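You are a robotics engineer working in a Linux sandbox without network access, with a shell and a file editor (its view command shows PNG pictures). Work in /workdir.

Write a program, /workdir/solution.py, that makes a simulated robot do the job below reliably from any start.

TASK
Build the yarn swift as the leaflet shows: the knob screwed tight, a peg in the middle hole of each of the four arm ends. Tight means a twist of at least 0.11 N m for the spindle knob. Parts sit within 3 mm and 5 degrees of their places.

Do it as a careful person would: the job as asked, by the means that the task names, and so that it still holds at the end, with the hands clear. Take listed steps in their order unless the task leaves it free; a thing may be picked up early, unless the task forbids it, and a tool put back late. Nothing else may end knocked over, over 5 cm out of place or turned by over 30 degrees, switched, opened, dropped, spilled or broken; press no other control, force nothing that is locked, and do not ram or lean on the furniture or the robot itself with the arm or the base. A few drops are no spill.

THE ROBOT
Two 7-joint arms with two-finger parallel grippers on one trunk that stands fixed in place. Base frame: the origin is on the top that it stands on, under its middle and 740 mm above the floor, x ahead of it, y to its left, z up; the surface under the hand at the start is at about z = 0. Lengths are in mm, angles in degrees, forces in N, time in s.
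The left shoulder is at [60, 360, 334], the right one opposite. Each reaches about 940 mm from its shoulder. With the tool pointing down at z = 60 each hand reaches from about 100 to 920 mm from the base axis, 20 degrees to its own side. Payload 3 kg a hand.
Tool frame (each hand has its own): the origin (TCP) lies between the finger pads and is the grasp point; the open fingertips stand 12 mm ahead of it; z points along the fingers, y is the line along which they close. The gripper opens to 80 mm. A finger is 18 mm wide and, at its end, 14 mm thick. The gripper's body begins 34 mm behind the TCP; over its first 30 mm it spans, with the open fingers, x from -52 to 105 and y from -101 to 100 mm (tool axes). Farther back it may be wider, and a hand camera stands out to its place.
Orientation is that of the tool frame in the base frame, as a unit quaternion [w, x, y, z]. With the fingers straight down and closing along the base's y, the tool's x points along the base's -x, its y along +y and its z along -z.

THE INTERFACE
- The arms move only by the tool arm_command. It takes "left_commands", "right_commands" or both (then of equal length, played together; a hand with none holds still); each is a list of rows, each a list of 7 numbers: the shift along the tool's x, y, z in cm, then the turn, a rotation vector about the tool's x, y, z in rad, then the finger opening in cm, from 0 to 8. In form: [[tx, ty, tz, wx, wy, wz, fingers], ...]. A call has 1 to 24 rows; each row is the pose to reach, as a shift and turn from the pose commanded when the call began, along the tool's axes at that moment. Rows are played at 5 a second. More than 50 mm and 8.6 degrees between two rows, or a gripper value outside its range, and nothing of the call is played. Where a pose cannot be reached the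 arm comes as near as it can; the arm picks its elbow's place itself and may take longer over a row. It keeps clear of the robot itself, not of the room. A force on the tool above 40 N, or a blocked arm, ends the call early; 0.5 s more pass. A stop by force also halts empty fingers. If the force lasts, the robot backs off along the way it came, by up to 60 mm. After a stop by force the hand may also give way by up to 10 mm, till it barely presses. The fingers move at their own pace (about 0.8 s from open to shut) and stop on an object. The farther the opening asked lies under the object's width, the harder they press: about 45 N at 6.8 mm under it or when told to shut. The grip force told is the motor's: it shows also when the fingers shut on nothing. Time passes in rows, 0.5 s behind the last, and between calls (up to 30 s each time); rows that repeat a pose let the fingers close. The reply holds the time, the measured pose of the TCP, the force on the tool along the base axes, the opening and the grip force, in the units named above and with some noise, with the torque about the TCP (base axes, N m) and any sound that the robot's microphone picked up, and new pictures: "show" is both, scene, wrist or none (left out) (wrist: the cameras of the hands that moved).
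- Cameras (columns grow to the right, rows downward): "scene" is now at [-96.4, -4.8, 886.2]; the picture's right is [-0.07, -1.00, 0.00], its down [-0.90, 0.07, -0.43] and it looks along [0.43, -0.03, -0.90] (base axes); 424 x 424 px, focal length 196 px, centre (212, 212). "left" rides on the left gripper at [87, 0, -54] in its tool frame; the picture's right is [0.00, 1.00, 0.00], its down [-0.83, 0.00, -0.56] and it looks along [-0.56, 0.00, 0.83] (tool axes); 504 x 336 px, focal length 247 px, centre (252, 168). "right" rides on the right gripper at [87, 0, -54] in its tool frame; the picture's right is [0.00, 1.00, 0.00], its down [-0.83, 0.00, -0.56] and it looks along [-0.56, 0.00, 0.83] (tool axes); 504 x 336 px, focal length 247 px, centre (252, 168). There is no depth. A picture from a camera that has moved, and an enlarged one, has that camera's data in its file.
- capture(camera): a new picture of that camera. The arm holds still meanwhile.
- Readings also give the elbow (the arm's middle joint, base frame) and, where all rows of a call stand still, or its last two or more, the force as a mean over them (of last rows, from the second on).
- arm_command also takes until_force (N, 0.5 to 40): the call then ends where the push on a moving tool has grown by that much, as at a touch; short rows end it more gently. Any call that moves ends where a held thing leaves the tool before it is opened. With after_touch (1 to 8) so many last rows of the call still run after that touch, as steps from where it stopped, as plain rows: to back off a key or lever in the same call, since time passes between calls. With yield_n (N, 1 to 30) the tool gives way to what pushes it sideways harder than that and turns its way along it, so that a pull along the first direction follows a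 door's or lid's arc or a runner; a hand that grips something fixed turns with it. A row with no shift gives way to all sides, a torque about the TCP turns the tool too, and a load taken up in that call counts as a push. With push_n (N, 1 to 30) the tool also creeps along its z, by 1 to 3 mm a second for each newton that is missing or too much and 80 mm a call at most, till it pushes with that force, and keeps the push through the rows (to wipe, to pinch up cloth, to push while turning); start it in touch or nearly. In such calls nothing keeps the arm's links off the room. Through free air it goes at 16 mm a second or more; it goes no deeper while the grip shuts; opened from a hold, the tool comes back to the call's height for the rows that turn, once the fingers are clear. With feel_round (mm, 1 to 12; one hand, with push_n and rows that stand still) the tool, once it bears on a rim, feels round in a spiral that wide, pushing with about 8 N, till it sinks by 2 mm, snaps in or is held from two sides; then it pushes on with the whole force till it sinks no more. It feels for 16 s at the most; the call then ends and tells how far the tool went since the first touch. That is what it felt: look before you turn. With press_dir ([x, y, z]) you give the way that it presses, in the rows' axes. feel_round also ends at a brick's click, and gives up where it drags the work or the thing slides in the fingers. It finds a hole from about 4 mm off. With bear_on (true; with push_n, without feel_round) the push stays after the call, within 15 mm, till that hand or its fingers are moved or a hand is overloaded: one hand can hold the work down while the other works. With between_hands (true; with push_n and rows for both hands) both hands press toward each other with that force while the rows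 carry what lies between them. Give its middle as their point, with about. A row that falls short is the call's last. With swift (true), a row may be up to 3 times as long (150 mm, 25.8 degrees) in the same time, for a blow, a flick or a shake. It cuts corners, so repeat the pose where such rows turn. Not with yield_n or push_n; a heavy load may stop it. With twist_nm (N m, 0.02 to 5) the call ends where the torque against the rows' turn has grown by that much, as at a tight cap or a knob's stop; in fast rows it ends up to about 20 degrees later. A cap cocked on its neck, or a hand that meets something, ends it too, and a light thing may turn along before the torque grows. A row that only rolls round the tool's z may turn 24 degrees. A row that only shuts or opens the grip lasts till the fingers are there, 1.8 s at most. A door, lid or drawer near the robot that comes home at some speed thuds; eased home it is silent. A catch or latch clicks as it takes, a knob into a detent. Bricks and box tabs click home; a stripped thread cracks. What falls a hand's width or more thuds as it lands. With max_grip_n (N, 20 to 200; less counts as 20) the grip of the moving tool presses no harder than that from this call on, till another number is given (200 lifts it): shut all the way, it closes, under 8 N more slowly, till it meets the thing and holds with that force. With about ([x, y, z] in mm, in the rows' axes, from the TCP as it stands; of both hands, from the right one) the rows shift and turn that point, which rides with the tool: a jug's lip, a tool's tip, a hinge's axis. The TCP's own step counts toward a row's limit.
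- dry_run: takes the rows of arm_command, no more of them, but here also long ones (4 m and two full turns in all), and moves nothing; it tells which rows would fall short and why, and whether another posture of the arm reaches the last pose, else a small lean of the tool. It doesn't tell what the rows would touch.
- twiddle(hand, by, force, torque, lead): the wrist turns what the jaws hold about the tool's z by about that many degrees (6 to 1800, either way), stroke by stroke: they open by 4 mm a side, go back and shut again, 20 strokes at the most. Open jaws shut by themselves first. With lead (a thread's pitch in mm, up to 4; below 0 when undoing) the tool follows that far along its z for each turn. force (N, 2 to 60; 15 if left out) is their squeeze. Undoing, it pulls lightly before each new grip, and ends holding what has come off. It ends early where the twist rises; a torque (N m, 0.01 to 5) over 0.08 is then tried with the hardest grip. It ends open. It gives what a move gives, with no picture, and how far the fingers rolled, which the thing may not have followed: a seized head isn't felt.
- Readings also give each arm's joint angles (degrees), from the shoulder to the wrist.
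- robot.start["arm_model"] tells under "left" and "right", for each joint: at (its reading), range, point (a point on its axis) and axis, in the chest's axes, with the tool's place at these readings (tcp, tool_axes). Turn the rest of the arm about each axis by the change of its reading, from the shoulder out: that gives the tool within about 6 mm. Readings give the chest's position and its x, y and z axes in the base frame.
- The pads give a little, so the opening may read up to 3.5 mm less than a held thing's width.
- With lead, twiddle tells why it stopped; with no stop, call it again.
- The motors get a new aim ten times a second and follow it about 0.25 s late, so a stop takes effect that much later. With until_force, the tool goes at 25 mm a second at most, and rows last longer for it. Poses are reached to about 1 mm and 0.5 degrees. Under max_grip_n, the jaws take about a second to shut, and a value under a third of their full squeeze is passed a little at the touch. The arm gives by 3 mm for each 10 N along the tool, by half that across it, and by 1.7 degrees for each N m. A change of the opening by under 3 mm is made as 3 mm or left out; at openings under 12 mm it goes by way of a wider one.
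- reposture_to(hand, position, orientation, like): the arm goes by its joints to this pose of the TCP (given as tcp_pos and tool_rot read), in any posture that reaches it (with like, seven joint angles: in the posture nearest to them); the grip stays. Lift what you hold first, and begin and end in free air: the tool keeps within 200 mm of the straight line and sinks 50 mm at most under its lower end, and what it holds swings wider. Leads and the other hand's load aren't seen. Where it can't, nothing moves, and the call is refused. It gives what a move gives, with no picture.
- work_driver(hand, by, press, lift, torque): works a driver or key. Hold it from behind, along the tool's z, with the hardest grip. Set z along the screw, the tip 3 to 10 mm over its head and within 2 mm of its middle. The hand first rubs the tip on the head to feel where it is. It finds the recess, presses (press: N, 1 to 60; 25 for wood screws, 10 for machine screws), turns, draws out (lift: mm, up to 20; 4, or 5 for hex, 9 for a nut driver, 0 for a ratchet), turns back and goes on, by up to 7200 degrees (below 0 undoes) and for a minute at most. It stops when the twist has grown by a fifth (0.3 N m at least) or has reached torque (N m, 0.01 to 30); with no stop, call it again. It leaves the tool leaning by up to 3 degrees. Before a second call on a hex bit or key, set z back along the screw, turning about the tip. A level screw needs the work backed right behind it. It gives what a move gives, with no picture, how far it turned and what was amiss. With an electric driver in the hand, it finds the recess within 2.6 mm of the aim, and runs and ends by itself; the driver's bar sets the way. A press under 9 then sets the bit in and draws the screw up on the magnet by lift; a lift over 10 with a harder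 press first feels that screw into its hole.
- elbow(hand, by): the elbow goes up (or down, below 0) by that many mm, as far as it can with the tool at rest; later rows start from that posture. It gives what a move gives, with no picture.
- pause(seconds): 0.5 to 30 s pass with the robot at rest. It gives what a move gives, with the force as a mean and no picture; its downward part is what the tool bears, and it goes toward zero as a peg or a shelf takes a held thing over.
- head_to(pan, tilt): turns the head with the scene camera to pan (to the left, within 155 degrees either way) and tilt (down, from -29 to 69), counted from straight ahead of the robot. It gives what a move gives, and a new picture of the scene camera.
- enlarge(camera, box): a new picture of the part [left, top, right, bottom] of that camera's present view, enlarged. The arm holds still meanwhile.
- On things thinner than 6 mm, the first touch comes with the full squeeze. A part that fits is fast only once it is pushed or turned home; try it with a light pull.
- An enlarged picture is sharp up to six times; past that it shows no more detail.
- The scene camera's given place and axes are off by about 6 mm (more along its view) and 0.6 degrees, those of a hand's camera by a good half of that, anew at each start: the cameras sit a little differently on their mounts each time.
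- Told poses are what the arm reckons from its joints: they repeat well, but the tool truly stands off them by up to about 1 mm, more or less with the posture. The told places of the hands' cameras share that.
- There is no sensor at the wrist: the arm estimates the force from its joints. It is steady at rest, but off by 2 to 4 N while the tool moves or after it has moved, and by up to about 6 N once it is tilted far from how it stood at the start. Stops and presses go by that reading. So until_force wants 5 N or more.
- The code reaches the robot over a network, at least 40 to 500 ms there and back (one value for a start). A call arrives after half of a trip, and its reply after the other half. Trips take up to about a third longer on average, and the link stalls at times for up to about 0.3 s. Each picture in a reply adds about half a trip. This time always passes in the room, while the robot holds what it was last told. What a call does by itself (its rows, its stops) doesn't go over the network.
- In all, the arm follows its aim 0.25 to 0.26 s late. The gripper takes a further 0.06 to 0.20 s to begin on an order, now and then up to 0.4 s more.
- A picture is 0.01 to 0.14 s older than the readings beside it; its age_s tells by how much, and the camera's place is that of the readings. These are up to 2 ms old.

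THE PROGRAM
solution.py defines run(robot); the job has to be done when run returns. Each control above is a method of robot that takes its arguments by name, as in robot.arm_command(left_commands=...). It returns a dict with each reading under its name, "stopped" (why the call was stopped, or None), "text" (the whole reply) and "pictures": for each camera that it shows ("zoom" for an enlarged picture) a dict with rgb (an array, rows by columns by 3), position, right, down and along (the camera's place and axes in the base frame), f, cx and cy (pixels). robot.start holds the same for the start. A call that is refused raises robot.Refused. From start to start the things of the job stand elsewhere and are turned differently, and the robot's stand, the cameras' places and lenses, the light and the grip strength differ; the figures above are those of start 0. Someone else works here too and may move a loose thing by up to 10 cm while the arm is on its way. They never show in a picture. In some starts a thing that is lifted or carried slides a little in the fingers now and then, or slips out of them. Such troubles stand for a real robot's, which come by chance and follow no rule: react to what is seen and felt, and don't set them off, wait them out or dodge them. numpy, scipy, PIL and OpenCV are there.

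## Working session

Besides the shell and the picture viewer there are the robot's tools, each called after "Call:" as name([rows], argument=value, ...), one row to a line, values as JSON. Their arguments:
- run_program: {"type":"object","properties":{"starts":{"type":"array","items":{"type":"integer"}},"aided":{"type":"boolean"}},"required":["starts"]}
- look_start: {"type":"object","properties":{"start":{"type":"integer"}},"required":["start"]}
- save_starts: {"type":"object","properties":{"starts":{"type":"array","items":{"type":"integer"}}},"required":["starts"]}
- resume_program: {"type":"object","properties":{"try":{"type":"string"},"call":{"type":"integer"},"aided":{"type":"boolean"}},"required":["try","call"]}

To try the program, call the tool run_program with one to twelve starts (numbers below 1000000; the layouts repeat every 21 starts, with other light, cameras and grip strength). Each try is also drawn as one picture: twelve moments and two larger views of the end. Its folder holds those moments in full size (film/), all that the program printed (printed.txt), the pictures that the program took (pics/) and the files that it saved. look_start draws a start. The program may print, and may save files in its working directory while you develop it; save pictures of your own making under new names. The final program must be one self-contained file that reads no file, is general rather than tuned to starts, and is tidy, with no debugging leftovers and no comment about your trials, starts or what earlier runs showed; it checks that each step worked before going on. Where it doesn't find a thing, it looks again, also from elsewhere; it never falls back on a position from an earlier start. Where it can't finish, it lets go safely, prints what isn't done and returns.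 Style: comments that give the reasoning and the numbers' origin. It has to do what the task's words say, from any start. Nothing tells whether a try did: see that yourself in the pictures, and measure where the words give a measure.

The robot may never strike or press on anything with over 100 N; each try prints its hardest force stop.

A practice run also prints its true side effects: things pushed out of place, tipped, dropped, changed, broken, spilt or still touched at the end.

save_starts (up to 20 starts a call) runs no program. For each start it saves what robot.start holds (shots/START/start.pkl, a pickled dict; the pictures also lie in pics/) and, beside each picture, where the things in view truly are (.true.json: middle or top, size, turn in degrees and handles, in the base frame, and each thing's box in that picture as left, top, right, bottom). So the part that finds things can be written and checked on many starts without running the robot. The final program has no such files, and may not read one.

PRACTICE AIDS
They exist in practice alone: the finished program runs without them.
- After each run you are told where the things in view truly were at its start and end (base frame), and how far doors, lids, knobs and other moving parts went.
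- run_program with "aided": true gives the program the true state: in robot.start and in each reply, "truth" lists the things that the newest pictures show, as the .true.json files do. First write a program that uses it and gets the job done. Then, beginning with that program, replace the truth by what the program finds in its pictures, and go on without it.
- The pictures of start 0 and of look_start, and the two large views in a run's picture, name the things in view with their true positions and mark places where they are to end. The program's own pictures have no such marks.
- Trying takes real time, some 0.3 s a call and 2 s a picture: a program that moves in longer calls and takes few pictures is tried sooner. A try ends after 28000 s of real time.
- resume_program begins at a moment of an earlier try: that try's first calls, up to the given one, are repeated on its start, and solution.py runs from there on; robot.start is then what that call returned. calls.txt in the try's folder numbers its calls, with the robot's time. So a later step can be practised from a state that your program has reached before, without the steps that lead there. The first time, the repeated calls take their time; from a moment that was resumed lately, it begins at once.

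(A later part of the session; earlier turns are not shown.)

```bash
cd /workdir && sed -n 15,165p src/b_vision.py; cat gr.py
```

```text
    """A picture with its camera, and the maps that the search for parts works on."""

    def __init__(self, shot, correction=np.eye(4), tool=None, opening=0.0):
        self.rgb = np.asarray(shot["rgb"], np.float32)
        self.f, self.centre = shot["f"], np.array([shot["cx"], shot["cy"]]) - 0.5
        axes = np.column_stack([shot["right"], shot["down"], shot["along"]])
        self.told = pose_of(shot["position"], Rotation.from_matrix(axes).as_matrix())
        self.camera = self.told @ correction
        self.smooth = cv2.GaussianBlur(self.rgb, (0, 0), 0.8)
        self.light = cv2.GaussianBlur(self.rgb ** GAMMA, (0, 0), 0.8)
        # Most pixels lie on plain faces, so the median slope is the grain's.
        self.grain = float(np.median(np.linalg.norm(np.diff(self.smooth, axis=1), axis=2))) + 0.3
        self.maps = {}
        # Pixels that tell nothing about the bench: the frame's border and the hand's own fingers.
        self.open = np.pad(np.ones(np.subtract(self.rgb.shape[:2], 6), np.uint8), 3)
        if tool is not None:
            for low, high in finger_boxes(opening):
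                corners = list(itertools.product(*zip(np.subtract(low, 2), np.add(high, 2))))
                pixels = np.rint(self.project(carry(tool, corners))[0]).astype(np.int32)
                cv2.fillConvexPoly(self.open, cv2.convexHull(pixels), 0)

    @property
    def eye(self):
        return self.camera[:3, 3]

    def project(self, points):
        """Pixels and depths of points."""
        local = (points - self.eye) @ self.camera[:3, :3]
        depth = np.maximum(local[..., 2], 1.0)
        return self.centre + self.f * local[..., :2] / depth[..., None], depth

    def back_project(self, pixels, height):
        rays = np.column_stack([(pixels - self.centre) / self.f, np.ones(len(pixels))])
        rays = rays @ self.camera[:3, :3].T
        return self.eye + rays * ((height - self.eye[2]) / np.minimum(rays[:, 2], -1e-3))[:, None]

    def box_around(self, points):
        """Left, top, right and bottom of the part of the frame that shows some points."""
        pixels = np.clip(self.project(points)[0], 0, self.open.shape[::-1])
        return [float(value) for value in (*pixels.min(axis=0), *pixels.max(axis=0))]

    def cells(self, pixels):
        """Row and column of pixels; those outside the frame land on its border."""
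        rows, columns = self.open.shape
        return (np.clip(pixels[..., 1] + 0.5, 0, rows - 1).astype(int),
                np.clip(pixels[..., 0] + 0.5, 0, columns - 1).astype(int))

    def shows(self, points):
        return self.open[self.cells(self.project(points)[0])] > 0

    def unhidden(self, points, others):
        """Which points lie behind none of the other things."""
        free = np.ones(len(points), bool)
        for shape, pose in others:
            back = inverse(pose)
            free[free] = ~shape.hides(carry(back, points[free]), carry(back, self.eye), 0.6)
        return free

    def outline(self, shape, pose, others=()):
        """The edge samples of a thing that face the camera: their points, their outward normals
        in the picture, whether they border on the background, and how far to trust them."""
        eye = carry(inverse(pose), self.eye)
        rays = eye - shape.edges[:, :3]
        near = np.einsum("ij,ij->i", rays, shape.edges[:, 6:9]) > 0
        far = np.einsum("ij,ij->i", rays, shape.edges[:, 9:12]) > 0
        seen = (near != far) | (near & (shape.edges[:, 12] > 0))
        seen[seen] = ~shape.hides(shape.edges[seen, :3], eye, -0.35)
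        seen[seen] = self.unhidden(carry(pose, shape.edges[seen, :3]), others)
        edges, border = shape.edges[seen], (near != far)[seen]
        points = carry(pose, edges[:, :3])
        pixels, depth = self.project(points)
        along = self.project(points + 0.1 * edges[:, 3:6] @ pose[:3, :3].T)[0] - pixels
        normals = unit(along[:, ::-1] * [1, -1])
        outward = (edges[:, 6:9] + edges[:, 9:12]) @ pose[:3, :3].T
        flip = np.einsum("ij,ij->i", self.project(points + 0.1 * outward)[0] - pixels, normals) < 0
        normals[flip] *= -1
        extent = np.linalg.norm(along, axis=1) * depth / (0.1 * self.f)
        return points, normals, border, edges[:, 13] * extent, edges[:, 14] * extent

    def share(self, shape, pose, others=()):
        """How much of a thing's outline is in sight."""
        points, _, _, _, weight = self.outline(shape, pose, others)
        return weight @ self.shows(points) / max(self.outline(shape, pose)[4].sum(), 1e-9)

    def faces(self, shape, pose, others=(), count=60):
        """Some points on the faces that a thing turns to the camera."""
        eye = carry(inverse(pose), self.eye)
        facing = np.einsum("ij,ij->i", unit(eye - shape.skin[:, :3]), shape.skin[:, 3:]) > 0.45
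        skin = shape.skin[facing]
        skin = skin[np.linspace(0, len(skin) - 1, min(count, len(skin))).astype(int)]
        points = carry(pose, 0.97 * skin[:, :3] - 1.0 * skin[:, 3:])
        return points[self.unhidden(carry(pose, skin[:, :3] + skin[:, 3:]), others)]

    def edge_offsets(self, pixels, normals, reach):
        """How far along each normal (pixels) the picture has its edge, and how clear that is."""
        offsets = span(reach + 2.5, 0.5)
        line = pixels[:, None] + offsets[:, None] * normals[:, None]
        along = (normals[:, ::-1] * [1, -1])[:, None]
        light = sum(cv2.remap(self.light, np.float32(line + side * along), None, cv2.INTER_CUBIC,
                              borderMode=cv2.BORDER_REPLICATE) for side in (-1.5, 0.0, 1.5)) / 3
        tone = np.maximum(light, 0) ** (1 / GAMMA)
        tone, light = (np.linalg.norm(v[:, 2:] - v[:, :-2], axis=2) for v in (tone, light))
        offsets, inner = offsets[1:-1], tone[:, 3:-3]
        peaks = np.where((inner > tone[:, 2:-4]) & (inner >= tone[:, 4:-2]), inner, 0)
        clear = peaks ** 4 / (peaks ** 4 + (2.3 * self.grain) ** 4)
        rows = np.arange(len(pixels))
        chosen = np.argmax(clear * peaks ** 0.3 * np.exp(-(offsets[3:-3] / reach) ** 2), axis=1)
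        # The lens blurs light, not tone values: the true edge is where the light changes fastest.
        best = chosen + 1 + light[rows[:, None], chosen[:, None] + np.arange(1, 6)].argmax(axis=1)
        left, middle, right = (light[rows, best + side] for side in (-1, 0, 1))
        bend = np.minimum(left - 2 * middle + right, -1e-6)
        return offsets[best] + 0.25 * np.clip((left - right) / bend, -1, 1), clear[rows, chosen]

    def edge_map(self, blur):
        """Edge direction as a doubled angle; its length is 1 at any clear edge, dim or bright."""
        if "edges" not in self.maps:
            gx, gy = (cv2.Sobel(self.smooth, cv2.CV_32F, *d, scale=0.125) for d in ((1, 0), (0, 1)))
            xx, xy, yy = (cv2.GaussianBlur(v.sum(axis=2), (0, 0), 0.8)
                          for v in (gx * gx, gx * gy, gy * gy))
            floor = (2 * self.grain) ** 2 + (0.04 * self.smooth.mean(axis=2)) ** 2
            self.maps["edges"] = np.dstack([xx - yy, 2 * xy]) / (xx + yy + floor)[..., None]
        if ("edges", blur) not in self.maps:
            # An edge is about four pixels wide; blurring thins it out by this gain.
            gain = max(1.0, np.hypot(blur, 1.6) / 1.8)
            wide = gain * cv2.GaussianBlur(self.maps["edges"], (0, 0), blur)
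            self.maps["edges", blur] = wide / np.maximum(1, np.linalg.norm(wide, axis=2))[..., None]
        return self.maps["edges", blur]

    def likeness(self, colour, blur=0.0):
        """How much each pixel looks like a colour of the kit, from 0 to 1."""
        if "colours" not in self.maps:
            self.maps["colours"] = self.colours()
        if (colour, blur) not in self.maps:
            plain = self.maps["colours"][colour].astype(np.float32)
            self.maps[colour, blur] = cv2.GaussianBlur(plain, (0, 0), blur) if blur else plain
        return self.maps[colour, blur]

    def colours(self):
        """Ratios of the channels hardly change in shadow. Against the grey board, log(R/G) and
        log(G/B) are about 0.35 and 0.2 on the brown wood, 0.24 and 0.37 on the light wood (arms,
        rack and table), -0.6 and 0.1 on the pegs and near zero on the washers and the knob."""
        red, green, blue = np.moveaxis(np.log(cv2.GaussianBlur(self.rgb, (0, 0), 1.0) + 6), 2, 0)
        redness, yellowness = red - green, green - blue
        greyish = (np.hypot(redness, yellowness) < 0.16) & (self.open > 0)
        if greyish.mean() > 0.1:       # take the camera's cast off
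            redness = redness - np.median(redness[greyish])
            yellowness = yellowness - np.median(yellowness[greyish])
        plain = ramp(np.hypot(redness - 0.03, yellowness - 0.04), 0.21, 0.13)
        vivid = ramp(redness + yellowness, 0.85, 1.0)
        wood = ramp(yellowness, 0.12, 0.2) * ramp(yellowness - redness, -0.05, 0.0) * (1 - vivid)
        brown = ramp(redness, 0.08, 0.2) * ramp(redness - yellowness, 0.0, 0.05) * (1 - vivid)
"""grab(run, calls, fn): replay with the run's own source and keep the arguments of the last fn call at each of the calls; cached states"""
from dv import *
import rp
from rp import Run
def replay(run,stop,patch=None):
    R=Run(run); ns={'_REPLAY':True}; full=open(R.d+'/solution.py').read(); src=full.split('# ---- development hook')[0]
    if '_DROPS = {}' in full: src+=full[full.index('_DROPS = {}'):full.index('_run = run')]
    exec(compile(src,'/tmp/rsrc.py','exec'),ns); ns['print']=lambda *a:None
    class Rb:
        n=0; start=R.reply(0); Refused=RuntimeError
        def __getattr__(r,name):
            def call(**k):
                if patch: patch(Rb.n,ns,b)
                Rb.n+=1
                if Rb.n>stop: raise rp.Halt()
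                assert R.log[Rb.n][0]==name
                return R.reply(Rb.n)
            return call
    b=ns['Builder'](Rb())
    try: b.build()
    except (rp.Halt,ns["Trouble"]): pass
    return R,ns,b
def snapshots(run):
    """state of the bench after every call, as plain data"""
    f=f'/workdir/runs/{run}/snap.pkl'
    if os.path.exists(f): return pickle.load(open(f,'rb'))
    S={}
    def patch(n,ns,b):
        S[n]=dict(things=[(t.pose,t.lost,t.carrier is not None) for t in b.bench.things],board=b.bench.board,clutter=b.bench.clutter,
                  corr={h.side:h.correction for h in b.hands},held={h.side:b.bench.things.index(h.held) for h in b.hands if h.held})
    replay(run,len(Run(run).log)-1,patch); pickle.dump(S,open(f,'wb')); return S
def bench_at(S,n):
    b=Bench(); s=S[n]; b.board=pose_of((515,min((-70,-20,30),key=lambda y:abs(y-s['things'][1][0][1,3])),5.5),turn(Z,90)); b.clutter=s['clutter']
    for t,(p,l,c) in zip(b.things,s['things']): t.put(p); t.lost=l
    return b
def pic_at(R,S,n):
    r=R.reply(n); c=list(r['pictures'])[0]; m=n
    while R.log[m][0]!='arm_command': m-=1
    rr=R.log[m][2]; h=list(rr['pictures'])[0]; q=rr[h+'_tool_rot']
    return Picture(r['pictures'][c],S[n]['corr'][h],pose_of(rr[h+'_tcp_pos'],Rotation.from_quat([q[1],q[2],q[3],q[0]]).as_matrix()),rr[h+'_grip_width'])
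def crop(p,items,point,half=125,sc=2,others=(),label=''):
    im=draw(p,items,sc,others); u=(p.project(point)[0]*sc).astype(int); H=half*sc//2*1
    im=cv2.copyMakeBorder(im,2*H,2*H,2*H,2*H,cv2.BORDER_CONSTANT); u=np.clip(u,0,[im.shape[1]-4*H,im.shape[0]-4*H])
    im=im[u[1]+H:u[1]+3*H,u[0]+H:u[0]+3*H].copy(); cv2.putText(im,str(label),(3,14),0,.5,(255,255,0)); return im
if __name__=='__main__':
    for r in sys.argv[1:]: snapshots(r)
```

```bash
cd /workdir && cat src/d_hand.py src/e_plan.py
```

```text
# ---------------------------------------------------------------------------------------------
# The hands
# ---------------------------------------------------------------------------------------------

class Hand:
    """One arm. Rows count from the commanded pose, which no reading gives, so it is kept here."""

    def __init__(self, robot, side):
        self.robot, self.side = robot, side
        self.outward = 1 if side == "left" else -1
        self.shoulder = np.add(robot.start["chest position"], robot.start["arm_model"][side]["point"][0])
        self.correction = np.eye(4)          # of the camera's told place
        self.parked, self.tangled, self.held = False, False, None
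        self.note(robot.start)
        self.aim, self.opening = self.pose, 80

    def note(self, reply):
        w, x, y, z = reply[self.side + "_tool_rot"]
        self.pose = pose_of(reply[self.side + "_tcp_pos"], Rotation.from_quat([x, y, z, w]).as_matrix())
        self.force = np.array(reply[self.side + "_contact_force"])
        self.torque = np.array(reply[self.side + "_torque"])
        self.width = reply[self.side + "_grip_width"]
        self.reply = reply

    def rows(self, poses):
        moves = [inverse(self.aim) @ pose for pose in poses]
        rows = [[*move[:3, 3] / 10, *Rotation.from_matrix(move[:3, :3]).as_rotvec(), self.opening / 10]
                for move in moves]
        return {self.side + "_commands": np.array(rows).tolist()}

    def play(self, poses, **options):
        """Run through poses. False if a touch that the options ask for ends it early."""
        self.parked = False
        for start in range(0, len(poses), 20):      # 20 rows turn by less than half a turn
            some = poses[start:start + 20]
            self.note(self.robot.arm_command(**self.rows(some), **options))
            stopped = self.reply["stopped"]
            self.aim = self.pose if stopped else some[-1]
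            if self.held is not None and self.width < 0.6 * GRIPS[self.held.shape].width:
                thing, self.held = self.held, None
                thing.forget()
                raise Trouble(f"the {thing.shape.name} slipped out of the fingers")
            if stopped and not options.keys() & {"until_force", "twist_nm"}:
                raise Trouble(f"the {self.side} arm was stopped: {stopped}")
            if stopped:
                return False
        return True

    def easiest_yaw(self, position):
        """The yaw at which the last joint is in the middle of its range of -209 to 119 degrees."""
        return heading(position - self.shoulder) - 45 * self.outward

    def coordinates(self, pose):
        """Position, yaw, pitch and roll, with the yaw counted the way the wrist has to turn."""
        yaw, pitch, roll = tool_angles(pose)
        easiest = self.easiest_yaw(pose[:3, 3])
        return np.array([*pose[:3, 3], easiest + wrap(yaw - easiest), pitch, roll])

    def wrist(self, pose):
        """Where the wrist's joint is and which way the forearm points, with the elbow up. By the
        arm model, that joint is 207 mm behind the TCP and 88 mm off its axis, the upper arm and
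        the forearm are 326 and 393 mm long, and the forearm's axis is 12 degrees off its line."""
        axis, behind = pose[:3, 2], carry(pose, -207 * Z)
        forearm = unit(behind - self.shoulder - 320 * Z)
        for _ in range(3):
            wrist = behind - 88 * unit(forearm - axis * (forearm @ axis))
            reach = wrist - self.shoulder
            length = np.linalg.norm(reach)
            bend = np.degrees(np.arccos(np.clip((length ** 2 + 393 ** 2 - 326 ** 2) / (786 * length), -1, 1)))
            forearm = turn(unit(np.cross(Z, reach)), bend + 12) @ unit(reach)
        return wrist, forearm

    def is_cramped(self, wrist):
        """The elbow folds no further than to bring the wrist within 213 mm of the shoulder. A wrist
        that is lower than the shoulder has to be able to rise past it."""
        reach = wrist - self.shoulder
        return np.linalg.norm([*reach[:2], max(reach[2], 0)]) < 222

    def strain(self, pose):
        """A cost for how near a pose is to the limits of the arm; endless beyond them."""
        if pose[2, 2] > -0.5:
            return np.inf
        wrist, forearm = self.wrist(pose)
        hinge = np.cross(forearm, pose[:3, 2])
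        roll = angle_between(hinge, np.cross(Z, wrist - self.shoulder))      # joints 5, 6 and 7
        bend = angle_between(forearm, pose[:3, 2])
        twist = abs(wrap(heading(hinge @ pose[:3, :3]) - 90 + 45 * self.outward))
        stretch = np.linalg.norm(wrist - self.shoulder)
        if twist > 150 or roll > 130 or bend < 10 or stretch > 712 or self.is_cramped(wrist):
            return np.inf
        return (3 * (twist / 125) ** 4 + (roll / 50) ** 2 + 3 * (max(0, 60 - bend) / 35) ** 4
                + 3 * ((stretch - 460) / 220) ** 4)

    def forearm(self, pose):
        """Points on the wrist and the forearm, some 70 mm thick each way."""
        wrist, forearm = self.wrist(pose)
        ball = 70 * unit(grid(*[(-1, -0.4, 0.4, 1)] * 3))
        return np.vstack([wrist - back * forearm + ball for back in (0, 60, 120)])

    def raise_elbow(self):
        """The elbow wanders off sideways over many moves, and the wrist then works near its limits."""
        side = unit(np.cross(Z, self.wrist(self.pose)[0] - self.shoulder))
        if abs(side @ (self.reply[self.side + "_elbow"] - self.shoulder)) > 110:
            self.note(self.robot.elbow(hand=self.side, by=200))

    def path(self, start, goal, mm=40.0, degrees=8.0):
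        a, b = self.coordinates(start), self.coordinates(goal)
        yaw, pitch, roll = np.abs(b - a)[3:]
        count = int(max(apart(start, goal) / mm, np.hypot(yaw + roll, pitch) / degrees)) + 1
        return [pose_of(c[:3], tool_rotation(*c[3:])) for c in np.linspace(a, b, count + 1)[1:]]

    def move(self, goal, mm=40.0, degrees=8.0, **options):
        return self.play(self.path(self.aim, goal, mm, degrees), **options)

    def roll(self, angle, rows, **options):
        turns = np.linspace(0, angle, rows + 1)[1:]
        return self.play([self.aim @ pose_of(rotation=turn(Z, part)) for part in turns], **options)

    def glide(self, goal, mm=40.0, degrees=8.0):
        """A move through free air, after which a plain miss shows that the aim was not as kept."""
        self.move(goal, mm, degrees)
        miss = Rotation.from_matrix(self.aim[:3, :3].T @ self.pose[:3, :3]).magnitude()
        self.tangled = apart(self.aim, self.pose) > 15 or np.degrees(miss) > 10
        if apart(self.aim, self.pose) > 1.2 or np.degrees(miss) > 0.4:
            self.aim = self.pose
        if self.tangled:
            raise Trouble(f"the {self.side} arm has run into its limits")

    def untangle(self):
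        """Rise into free air and go by the joints back to a posture like the first one."""
        self.tangled = False
        self.move(pose_of([*self.aim[:2, 3], 400], self.aim[:3, :3]))
        self.note(self.robot.reposture_to(hand=self.side, position=[500, 300 * self.outward, 400],
                                          orientation=[0, 0, 1, 0],
                                          like=list(self.robot.start[self.side + "_joint angles"])))
        self.aim = self.pose

    def settle(self, goal, mm=20.0):
        """Go to a pose in free air as exactly as the joints' friction allows."""
        self.glide(goal, mm)
        for _ in range(4):
            miss = goal[:3, 3] - self.pose[:3, 3]
            if np.linalg.norm(miss * [1, 1, 0.4]) < 0.45:
                return
            self.aim = shifted(self.aim, 0.7 * (self.pose[:3, 3] - self.aim[:3, 3]))
            self.glide(goal)
        if apart(goal, self.pose) > 2:
            raise Trouble(f"the {self.side} hand does not get to its place")

    def reaches(self, poses):
        """Whether the arm can go through some poses, one after the other."""
        legs = itertools.pairwise([self.aim] + poses)
        rows = [pose for start, goal in legs for pose in self.path(start, goal, 1000, 90)]
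        return "every row is in reach" in self.robot.dry_run(**self.rows(rows[:24]))["text"]

    def open(self, opening):
        self.opening, self.held = opening, None
        self.play([self.aim] * 2)

    def reach_down(self, tool):
        """Bring the open fingers down the last 40 mm, gently enough to stop at a touch."""
        self.settle(shifted(tool, 40 * Z))
        if not self.move(tool, until_force=8) and self.pose[2, 3] > tool[2, 3] + 2.5:
            raise Trouble("the fingers met something on their way down")

    def shut_on(self, shape):
        self.opening = 0
        self.play([self.aim] * 2)
        # The pads give, so the opening may read 3.5 mm under the width.
        if not -4.5 < self.width - GRIPS[shape].width < 2:
            raise Trouble(f"the fingers did not shut on the {shape.name}")

    def look(self):
        self.play([self.aim], show="wrist")
        return Picture(self.reply["pictures"][self.side], self.correction, self.pose, self.width)

    def zoom(self, picture, point, radius):
        """An enlargement of the picture just taken, round a point."""
        corners = point + radius * grid((-1.5, 1.5), (-1, 1), [0]) @ picture.camera[:3, :3].T
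        reply = self.robot.enlarge(camera=self.side, box=picture.box_around(corners))
        return Picture(reply["pictures"]["zoom"], self.correction, self.pose, self.width)

    def points(self):
        """Points on the hand and on what it holds, in the tool frame."""
        if self.held is None:
            return hand_points(self.opening)
        load = carry(self.held.local, self.held.shape.skin[:, :3])
        return np.vstack([hand_points(round(self.width)), load])


def viewpoint(point, yaw, pitch, distance):
    """The tool pose at which the hand camera looks at a point from a distance."""
    rotation = tool_rotation(yaw, pitch)
    return pose_of(point - rotation @ (LENS + distance * turn(Y, -CAMERA_LEAN) @ Z), rotation)


# ---------------------------------------------------------------------------------------------
# Choosing grips
# ---------------------------------------------------------------------------------------------

# How a thing is gripped: its width between the pads, the heights over its middle between which
# they may touch it, the angle between yaws that suit it, the best pitch, and the distances of the
# grip from its hole (the best first). Leaning the hand by about 34 degrees takes the palm out of
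# the spindle's way and puts the camera straight over the hole.
Grip = collections.namedtuple("Grip", "width band yaw_step pitch offsets")
GRIPS = {
    FOOT: Grip(34, (-4.0, 11), 180, 36, (35, 55, 80)),
    ARM: Grip(28, (-6.0, 9), 180, 34, (32, 55, 80)),
    SPACER: Grip(32, (5.0, 20), 15, 34, (0,)),
    WASHER: Grip(38, (-2.8, 4), 15, 32, (0, 4, -4)),
    KNOB: Grip(33, (-6.0, 7.5), 36, 16, (0, 4, -4)),
    PEG: Grip(15, (14.5, 34), 15, 0, (0,)),
}
Plan = collections.namedtuple("Plan", "cost hand grip opening place")


def grips_on(thing, room):
    """The ways in which the fingers fit round a thing: cost, tool pose in the thing's frame, opening."""
    grip = GRIPS[thing.shape]
    pitches = [pitch for pitch in grip.pitch + span(128, 8) if abs(pitch) <= 90]
    ways = itertools.product((UPRIGHT, FLIPPED), range(0, 360, grip.yaw_step), pitches, grip.offsets)
    for up, yaw, pitch, offset in ways:
        # The pad's lowest corner is 12 mm ahead of the TCP and 9 mm beside it.
        height = grip.band[0] + 12 * np.cos(np.radians(pitch)) + 9 * abs(np.sin(np.radians(pitch)))
        frame = thing.pose @ pose_of(rotation=up @ turn(Z, yaw))
        tool = frame @ pose_of((offset, 0, height), tool_rotation(0, pitch))
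        if angle_between(tool[:3, 2], -Z) > 53:
            continue
        # A thing that lies on its side or leans has to be taken higher up.
        least = max(0.0, -room.over_floor(carry(tool, hand_points(grip.width + 12))))
        line = np.outer(np.arange(*grip.band, 0.5), Z) + X * offset * (thing.shape in (FOOT, ARM))
        for spare, higher in ((12, least), (6, least), (6, least + 8)):
            held = shifted(tool, higher * Z)
            # The pads have to cover 4 mm of the line along which they meet the thing.
            x, _, z = carry(inverse(held) @ frame, line).T
            if higher > 10 or np.sum((np.abs(x) < 9) & (z < 12)) < 8:
                break
            cost = room.crowding(carry(held, hand_points(grip.width + spare)))
            if cost < np.inf:
                cost += 4 * (spare < 12) + abs(pitch - grip.pitch) / 11 + 3 * (pitch < 0) + higher / 2
                cost += 4 * (offset != grip.offsets[0]) + 4 * (offset > 60)
                yield cost, inverse(thing.pose) @ held, grip.width + spare
                break


def alike(shape, pose):
    """All poses, for a round thing every 30 degrees, in which a thing sits as it does in this one."""
    flips = (UPRIGHT, FLIPPED) if shape in (SPACER, WASHER) else (UPRIGHT,)
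    yaws = range(0, 360, 180 if shape in (FOOT, ARM) else 30)
    return [pose @ pose_of(rotation=turn(Z, yaw) @ flip) for yaw in yaws for flip in flips]


def best_place(hand, room, grip, opening, goals, drop):
    """The cheapest way to bring a gripped thing to one of its goals, as cost and tool pose. The
    hand may stay up to drop mm short of it, where the thing slides the rest of the way."""
    best = (np.inf, None)
    for goal in goals:
        tool = goal @ grip
        cost = hand.strain(tool)
        if cost < best[0]:
            points = carry(tool, hand_points(opening))
            short = max(0.0, room.lift(points, 3))
            if short <= drop:
                cost += max(0, short - 3) / 3 + room.crowding(points + Z * (short + 3)) / 4
                best = min(best, (cost, tool), key=first)
    return best


def plans(hands, room, thing, goals, drop):
    """Ways to take a thing to one of its goals, the best first."""
    picks = [(cost + hand.strain(tool) + room.crowding(hand.forearm(tool)) + hand.parked, hand, grip, opening)
             for cost, grip, opening in grips_on(thing, room)
             for hand, tool in itertools.product(hands, [thing.pose @ grip])]
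    found = []
    for cost, hand, grip, opening in sorted(picks, key=first):
        if cost == np.inf or sum(plan.cost < cost + 2 for plan in found) >= 6:
            break
        more, place = best_place(hand, room, grip, opening, goals, drop)
        if place is not None:
            found.append(Plan(cost + more, hand, grip, opening, place))
    return sorted(found, key=first)


def free_spots(bench, thing, rest, planned):
    """Poses on the board in which a thing lies well clear of the others and of what is planned,
    the best first."""
    rotation, height, period = rest
    room = Room(bench, bench.besides(thing) + planned)
    gaps, spots = room.gaps(), bench.places(10)
    spots = spots[bench.on_board(spots, 22)] + Z * height
    found = []
    for yaw in heading(bench.board[:3, 0]) + np.arange(0, max(period, 1), 90):
        turned = turn(Z, yaw) @ rotation
        points = spots[:, None] + thing.shape.skin[::len(thing.shape.skin) // 80, :3] @ turned.T
        gap = gaps[room.cells(points)].min(axis=1)
        borne = bench.on_board(points.reshape(-1, 3)).reshape(len(spots), -1).mean(axis=1)
        scores = np.minimum(gap, 60) + 60 * borne - 0.03 * np.linalg.norm(spots - thing.position, axis=1)
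        scores[(gap < 12) | (borne < 0.75)] = -np.inf
        for _ in range(3):
            best = scores.argmax()
            found.append((scores[best], pose_of(spots[best], turned)))
            scores[np.linalg.norm(spots - spots[best], axis=1) < 80] = -np.inf
    return [pose for score, pose in sorted(found, key=first, reverse=True) if score > -np.inf]
```

```bash
cd /workdir && cat src/f_work.py
```

```text
# ---------------------------------------------------------------------------------------------
# Looking, fetching and putting down
# ---------------------------------------------------------------------------------------------

class NoWay(Trouble):
    """No grip takes a thing from where it lies to where it is wanted."""


class Worker:
    """The two hands at the bench. One works at a time while the other waits at its side."""

    def __init__(self, robot):
        self.robot, self.bench = robot, Bench()
        self.hands = [Hand(robot, "right"), Hand(robot, "left")]
        self.head_correction = np.eye(4)
        self.swift_height = 100      # over the middle of its foot
        self.missed_at = []      # where a thing was not to be seen as the hand came down on it

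    def room(self, *without):
        return Room(self.bench, [thing for thing in self.bench.things if thing not in without])

    def travel(self, hand, goal, opening=None):
        """Straight up as far as the way needs, across, and straight down. The way clears all that
        the swift's arms can sweep, wherever they are thought to stand."""
        room = self.room(hand.held)
        room.cover(self.bench.base.position + self.swift_height * Z, 200)
        points = hand.points() if opening is None else np.vstack([hand.points(), hand_points(opening)])
        way = [hand.aim] + hand.path(hand.aim, goal, 15, 4)
        lifts = [headroom(room, np.vstack([carry(pose, points), hand.forearm(pose)])) for pose in way]
        level = max(pose[2, 3] + lift for pose, lift in zip(way, lifts)) if max(lifts) > 0 else 0
        while level < 400 and any(hand.is_cramped(hand.wrist(raised(pose, level))[0]) for pose in way):
            level = max(level, 160) + 40      # near the shoulder, the way leads over it
        mm, degrees = (40, 8) if hand.held is None else (28, 6)
        if level > hand.aim[2, 3]:
            hand.glide(raised(hand.aim, level), mm / 2)
        if opening is not None:
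            hand.opening = opening
        hand.raise_elbow()
        hand.glide(raised(goal, level), mm, degrees)
        if level > goal[2, 3]:
            hand.glide(goal, mm / 2)

    def park(self, hand):
        """Out at its own side, an arm is clear of the other one and of the head's view."""
        if not hand.parked:
            self.travel(hand, pose_of((480, 400 * hand.outward, 300), tool_rotation(-45 * hand.outward)))
            hand.glide(pose_of((420, 620 * hand.outward, 330), tool_rotation(0)))
            hand.parked = True

    def use(self, hand):
        for other in self.hands:
            if other is not hand:
                self.park(other)
        return hand

    def hand_for(self, point):
        """The hand that is at work if the point is near the middle, else the one on that side."""
        return max(self.hands, key=lambda hand: hand.outward * point[1] + 300 * (not hand.parked))

    def look_from(self, hand, pose):
        self.travel(hand, cleared(self.room(), pose), 80)
        return hand.look()

    def views(self, hand, point, pitches, distance, yaws=range(0, 360, 30)):
        """Pictures of a point at several pitches, from the side where the hand has most ease.
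        Near its shoulder it may have to keep farther off, or to lean outward for a slanting view."""
        room, ways = self.room(), []
        for yaw, farther, outward in itertools.product(yaws, (0, 80), (False, True)):
            poses = [viewpoint(point, yaw, 58 if outward and pitch < 20 else pitch, distance + farther)
                     for pitch in pitches]
            cost = sum(hand.strain(cleared(room, pose)) + apart(cleared(room, pose), pose) / 10 for pose in poses)
            ways.append((cost + farther / 10 + 8 * outward, poses))
        cost, poses = min(ways, key=first)
        if cost == np.inf:
            raise NoWay("there is no place to look from")
        return [self.look_from(hand, pose) for pose in poses]

    def survey(self):
        """Look the bench over from the head, in three enlargements."""
        bench = self.bench
        for hand in self.hands:
            self.park(hand)
        whole = Picture(self.robot.head_to(pan=0, tilt=57)["pictures"]["scene"])
        boxes = [whole.box_around(grid((230, 730), (y - 235, y + 235), [0])) for y in (-410, 0, 410)]
        tiles = [self.robot.enlarge(camera="scene", box=box)["pictures"]["zoom"] for box in boxes]
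        picture = Picture(stitched(tiles), self.head_correction)
        if bench.board is None:
            bench.find_board(picture)
        bench.note_clutter(picture)
        bench.take_stock(picture, height=4)
        return picture

    def calibrate(self, overview):
        """Find how each hand camera truly sits, by views of the spindle's foot from all round,
        and then move the head's findings to agree with the hands'."""
        bench, base = self.bench, self.bench.base
        rough = base.position
        for hand in self.hands:
            self.use(hand)
            pictures, poses, guess = [], [], base.pose
            for yaw, pitch, distance in ((0, 34, 230), (0, 0, 270), (90, 0, 270), (90, 34, 320),
                                         (180, 34, 230), (180, 0, 270), (90, 20, 230)):
                pictures.append(self.look_from(hand, viewpoint(guess[:3, 3], -hand.outward * yaw, pitch, distance)))
                pose = home_in(pictures[-1:], BASE, guess, 12 if poses else 30, 2.5, height=5)
                poses.append(refine(pictures[-1:], BASE, pose, deviations(10, 3)))
                guess = poses[0]
            alone = np.array([support([picture], BASE, own) for picture, own in zip(pictures, poses)])
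            hand.correction, pose = calibrate(pictures, BASE, poses)
            together = np.array([support([picture], BASE, pose) for picture in pictures])
            if np.median(together) < FOUND or np.any(together < 0.75 * alone):
                base.lost = True
                raise Trouble("the views of the spindle's foot do not agree")
            if hand is self.hands[0]:
                error = (pose[:3, 3] - rough) * [1, 1, 0]
                self.head_correction[:3, 3] += overview.told[:3, :3].T @ error
                bench.board = shifted(bench.board, error)
                bench.clutter += error
                for thing in bench.besides():
                    thing.put(shifted(thing.pose, error))
            base.put(pose_of([*pose[:2, 3], BOARD_TOP + 11], turn(Z, heading(pose[:3, 0]))))
            bench.refit_board(pictures, 4.0, 0.6)
            bench.refresh(pictures[3:4])

    def find_lost(self):
        """First the head looks for what is lost, then the hands look where the head cannot."""
        def missing():
            return [thing for thing in self.bench.lost() if thing.shape not in FIXTURES]

        if missing():
            self.survey()
        for spot in grid((-100, -330, -560, 100, 330, 560), (590, 360), [0])[:, [1, 0, 2]]:
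            if not missing():
                return
            hand = self.use(self.hand_for(spot))
            for picture in self.views(hand, spot, (34, 0), 330):
                self.bench.refresh([picture])

    def examine(self, thing):
        """Two close views of a loose thing, one from above and one aslant, which shows a lean."""
        hand = self.use(self.hand_for(thing.position))
        if thing.shape in (FOOT, ARM):      # across the picture's width, a bar is seen whole
            yaws = heading(thing.pose[:3, 0]) + np.array([-90, 90, -60, 60, -120, 120])
            pictures = self.views(hand, thing.position, (5, 34), 270, yaws)
        else:
            pictures = self.views(hand, thing.position, (0, 34), 200)
        if not self.bench.refresh(pictures, thing):
            raise Trouble(f"the {thing.shape.name} is not where it was")

    def confirm(self, hand, thing):
        """Look again on the way down, since someone may have moved the thing, and tell its pose.
        Colours don't tell much in the hand's shadow, so edges decide. If a thing is found again at
        the very place where it was missed before, it is only hard to see there."""
        picture, others = hand.look(), self.bench.besides(thing)
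        pose = refine([picture], *thing, SLIDING, others, reaches=(10, 6, 4, 3))
        if support([picture], thing.shape, pose, others) > 0.55 and apart(pose, thing.pose) < 4:
            return pose
        if any(apart(thing.pose, place) < 3 for place in self.missed_at):
            return thing.pose
        self.missed_at.append(thing.pose)
        thing.lost = True
        raise Trouble(f"the {thing.shape.name} has moved")

    def plan(self, thing, goals, drop):
        for plan in plans(self.hands, self.room(thing), thing, goals, drop)[:12]:
            pick = thing.pose @ plan.grip
            over, onto = (raised(pose, 260) for pose in (pick, plan.place))
            if self.use(plan.hand).reaches([over, pick, over, onto, plan.place]):
                return plan
        raise NoWay(f"there is no way to take the {thing.shape.name} as it lies")

    def grasp(self, thing, plan):
        hand = self.use(plan.hand)
        self.travel(hand, shifted(thing.pose @ plan.grip, 45 * Z), plan.opening)
        thing.put(self.confirm(hand, thing))
        hand.reach_down(thing.pose @ plan.grip)
        self.confirm(hand, thing)
        hand.shut_on(thing.shape)
        hand.held, thing.source = thing, thing.pose
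        thing.put(thing.pose, hand)
        return hand

    def fit_in_hand(self, hand, picture):
        """How the thing sits in the fingers now. It can slide along the pads and turn between them."""
        thing, axes = hand.held, hand.pose[:3, :3]
        shape, pose = thing
        if shape in (KNOB, PEG):
            # Their rounded heads tell the distance badly, so unless they have plainly slid, they
            # are taken to be at the height at which they were gripped.
            level = unit(np.cross(axes[:, 1], pose[:3, :3] @ thing.source[2, :3]))
            fit = refine([picture], shape, pose, deviations((1.5, 0.7, 0), (1, 1.5, 1)), reaches=(8, 5, 3, 3),
                         axes=np.column_stack([level, axes[:, 1], np.cross(level, axes[:, 1])]))
            if support([picture], shape, fit) > 0.7 and apart(fit, pose) < 2.5:
                thing.put(fit, hand)
                return
        spread = deviations((3, 0.7, 3), (1, 5, 1))
        fit = refine([picture], shape, pose, spread, axes=axes, reaches=(8, 5, 3, 3))
        if support([picture], shape, fit) < 0.8:
            spots = pose[:3, 3] + grid(span(14, 2), [0], span(14, 2)) @ axes.T
            rotations = [turn(axes[:, 1], angle) @ pose[:3, :3] for angle in span(24, 3)]
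            slid = best_fit([picture], shape, rotations, spots, 1.2, spread, axes=axes)
            fit = likeliest([picture], shape, [fit, slid])
        if support([picture], shape, fit) > 0.5:
            thing.put(fit, hand)
        elif shape is not KNOB:      # black between black pads, it is taken to sit as it was gripped
            raise Trouble(f"the {shape.name} cannot be made out in the fingers")

    def insert(self, hand, tool, entry, end):
        """Lower the part in steps of 3 mm, which the arm's give limits to 10 N, until it is end mm
        from the tool pose. It may catch at the mouth, or on the shoulder under the thread."""
        def at(height, aside=0.0):
            return shifted(tool, offset + aside + Z * height)

        offset, caught_at, tries = np.zeros(3), np.inf, 0
        hand.settle(at(entry + 4))
        while (height := hand.pose[2, 3] - tool[2, 3]) > end + 0.8:
            hand.move(at(max(height - 3, end - 0.5)), mm=1.6)
            sunk = hand.pose[2, 3] - tool[2, 3]
            if sunk < height - 1.2:
                continue
            if sunk < end + 2.5 or hand.held.shape is PEG and sunk < entry / 2:
                return      # a peg that is half in drops home when it is let go
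            if sunk < caught_at - 2.5:
                caught_at, tries = sunk, 0
            tries += 1
            if tries > (24 if sunk > entry - 3 else 12):
                raise Trouble(f"the {hand.held.shape.name} does not go on")
            way = turn(Z, 137.5 * tries) @ X
            if sunk > entry - 3 and tries > 1:
                # A sunflower spiral covers the plane evenly, with about 1.3 mm between its points.
                hand.move(at(sunk + 2))
                offset = 0.75 * np.sqrt(tries - 1) * way
                hand.move(at(sunk + 2))
            # To and fro under a touch too light to drag the foot, it drops in as it passes the middle.
            sweep = np.concatenate([[0, 0.8], -span(1.6, 0.4), [-0.8, 0]])
            hand.play([at(sunk - 0.4, part * way) for part in sweep])

    def release(self, hand, opening):
        thing = hand.held
        thing.put(thing.pose)
        hand.open(opening)

    def spots_for(self, thing, planned):
        """Poses for putting a thing down, by the ways that it can lie. A peg cannot stand."""
        return [spot for rest in RESTS[thing.shape][thing.shape is PEG:]
                for spot in free_spots(self.bench, thing, rest, planned)]

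    def put_down(self, hand, planned, spots=()):
        """Lay what the hand holds on one of the spots or on another free part of the board, if need
        be just as it is held. A peg goes back into the hole that it came from."""
        thing, opening = hand.held, GRIPS[hand.held.shape].width + 12
        hole = [thing.source] if thing.shape is PEG and is_round(PEG, thing.source) else []
        as_held = (thing.pose[:3, :3], -min(thing.shape.skin[:, :3] @ thing.pose[2, :3]), 0)
        room = self.room(thing)
        for spot in [*spots, *hole, *self.spots_for(thing, planned), *free_spots(self.bench, thing, as_held, planned)]:
            _, tool = best_place(hand, room, inverse(thing.local), opening, alike(thing.shape, spot), 3)
            if tool is not None:
                self.travel(hand, shifted(tool, 30 * Z))
                if spot is thing.source:
                    thing.source = pose_of(rotation=SIDEWAYS)      # the hole is tried only once
                    self.insert(hand, tool, TENON, 0)
                else:
                    hand.move(shifted(tool, -3 * Z), mm=3, until_force=6)
                self.release(hand, opening)
                return
        raise NoWay(f"there is no room to put the {thing.shape.name} down")

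    def put_aside(self, thing, planned, suits=lambda spot: True):
        """Move a thing to a free spot that suits. Tells whether there was a way."""
        if not any(grips_on(thing, self.room(thing))):
            return False
        for spot in filter(suits, self.spots_for(thing, planned)):
            with contextlib.suppress(NoWay):
                hand = self.grasp(thing, self.plan(thing, alike(thing.shape, spot), 3))
                break
        else:
            return False
        self.travel(hand, shifted(hand.aim, 40 * Z))
        self.fit_in_hand(hand, hand.look())
        self.put_down(hand, planned, [spot])
        return True


def headroom(room, points):
    """By how much points have to rise to travel safely: 20 mm from things, 30 mm over the ground."""
    return max(0, room.lift(points, 20), 30 - room.over_floor(points))


def cleared(room, pose):
    return shifted(pose, Z * headroom(room, carry(pose, hand_points(80))))


def raised(pose, level):
    return shifted(pose, Z * max(0, level - pose[2, 3]))
```

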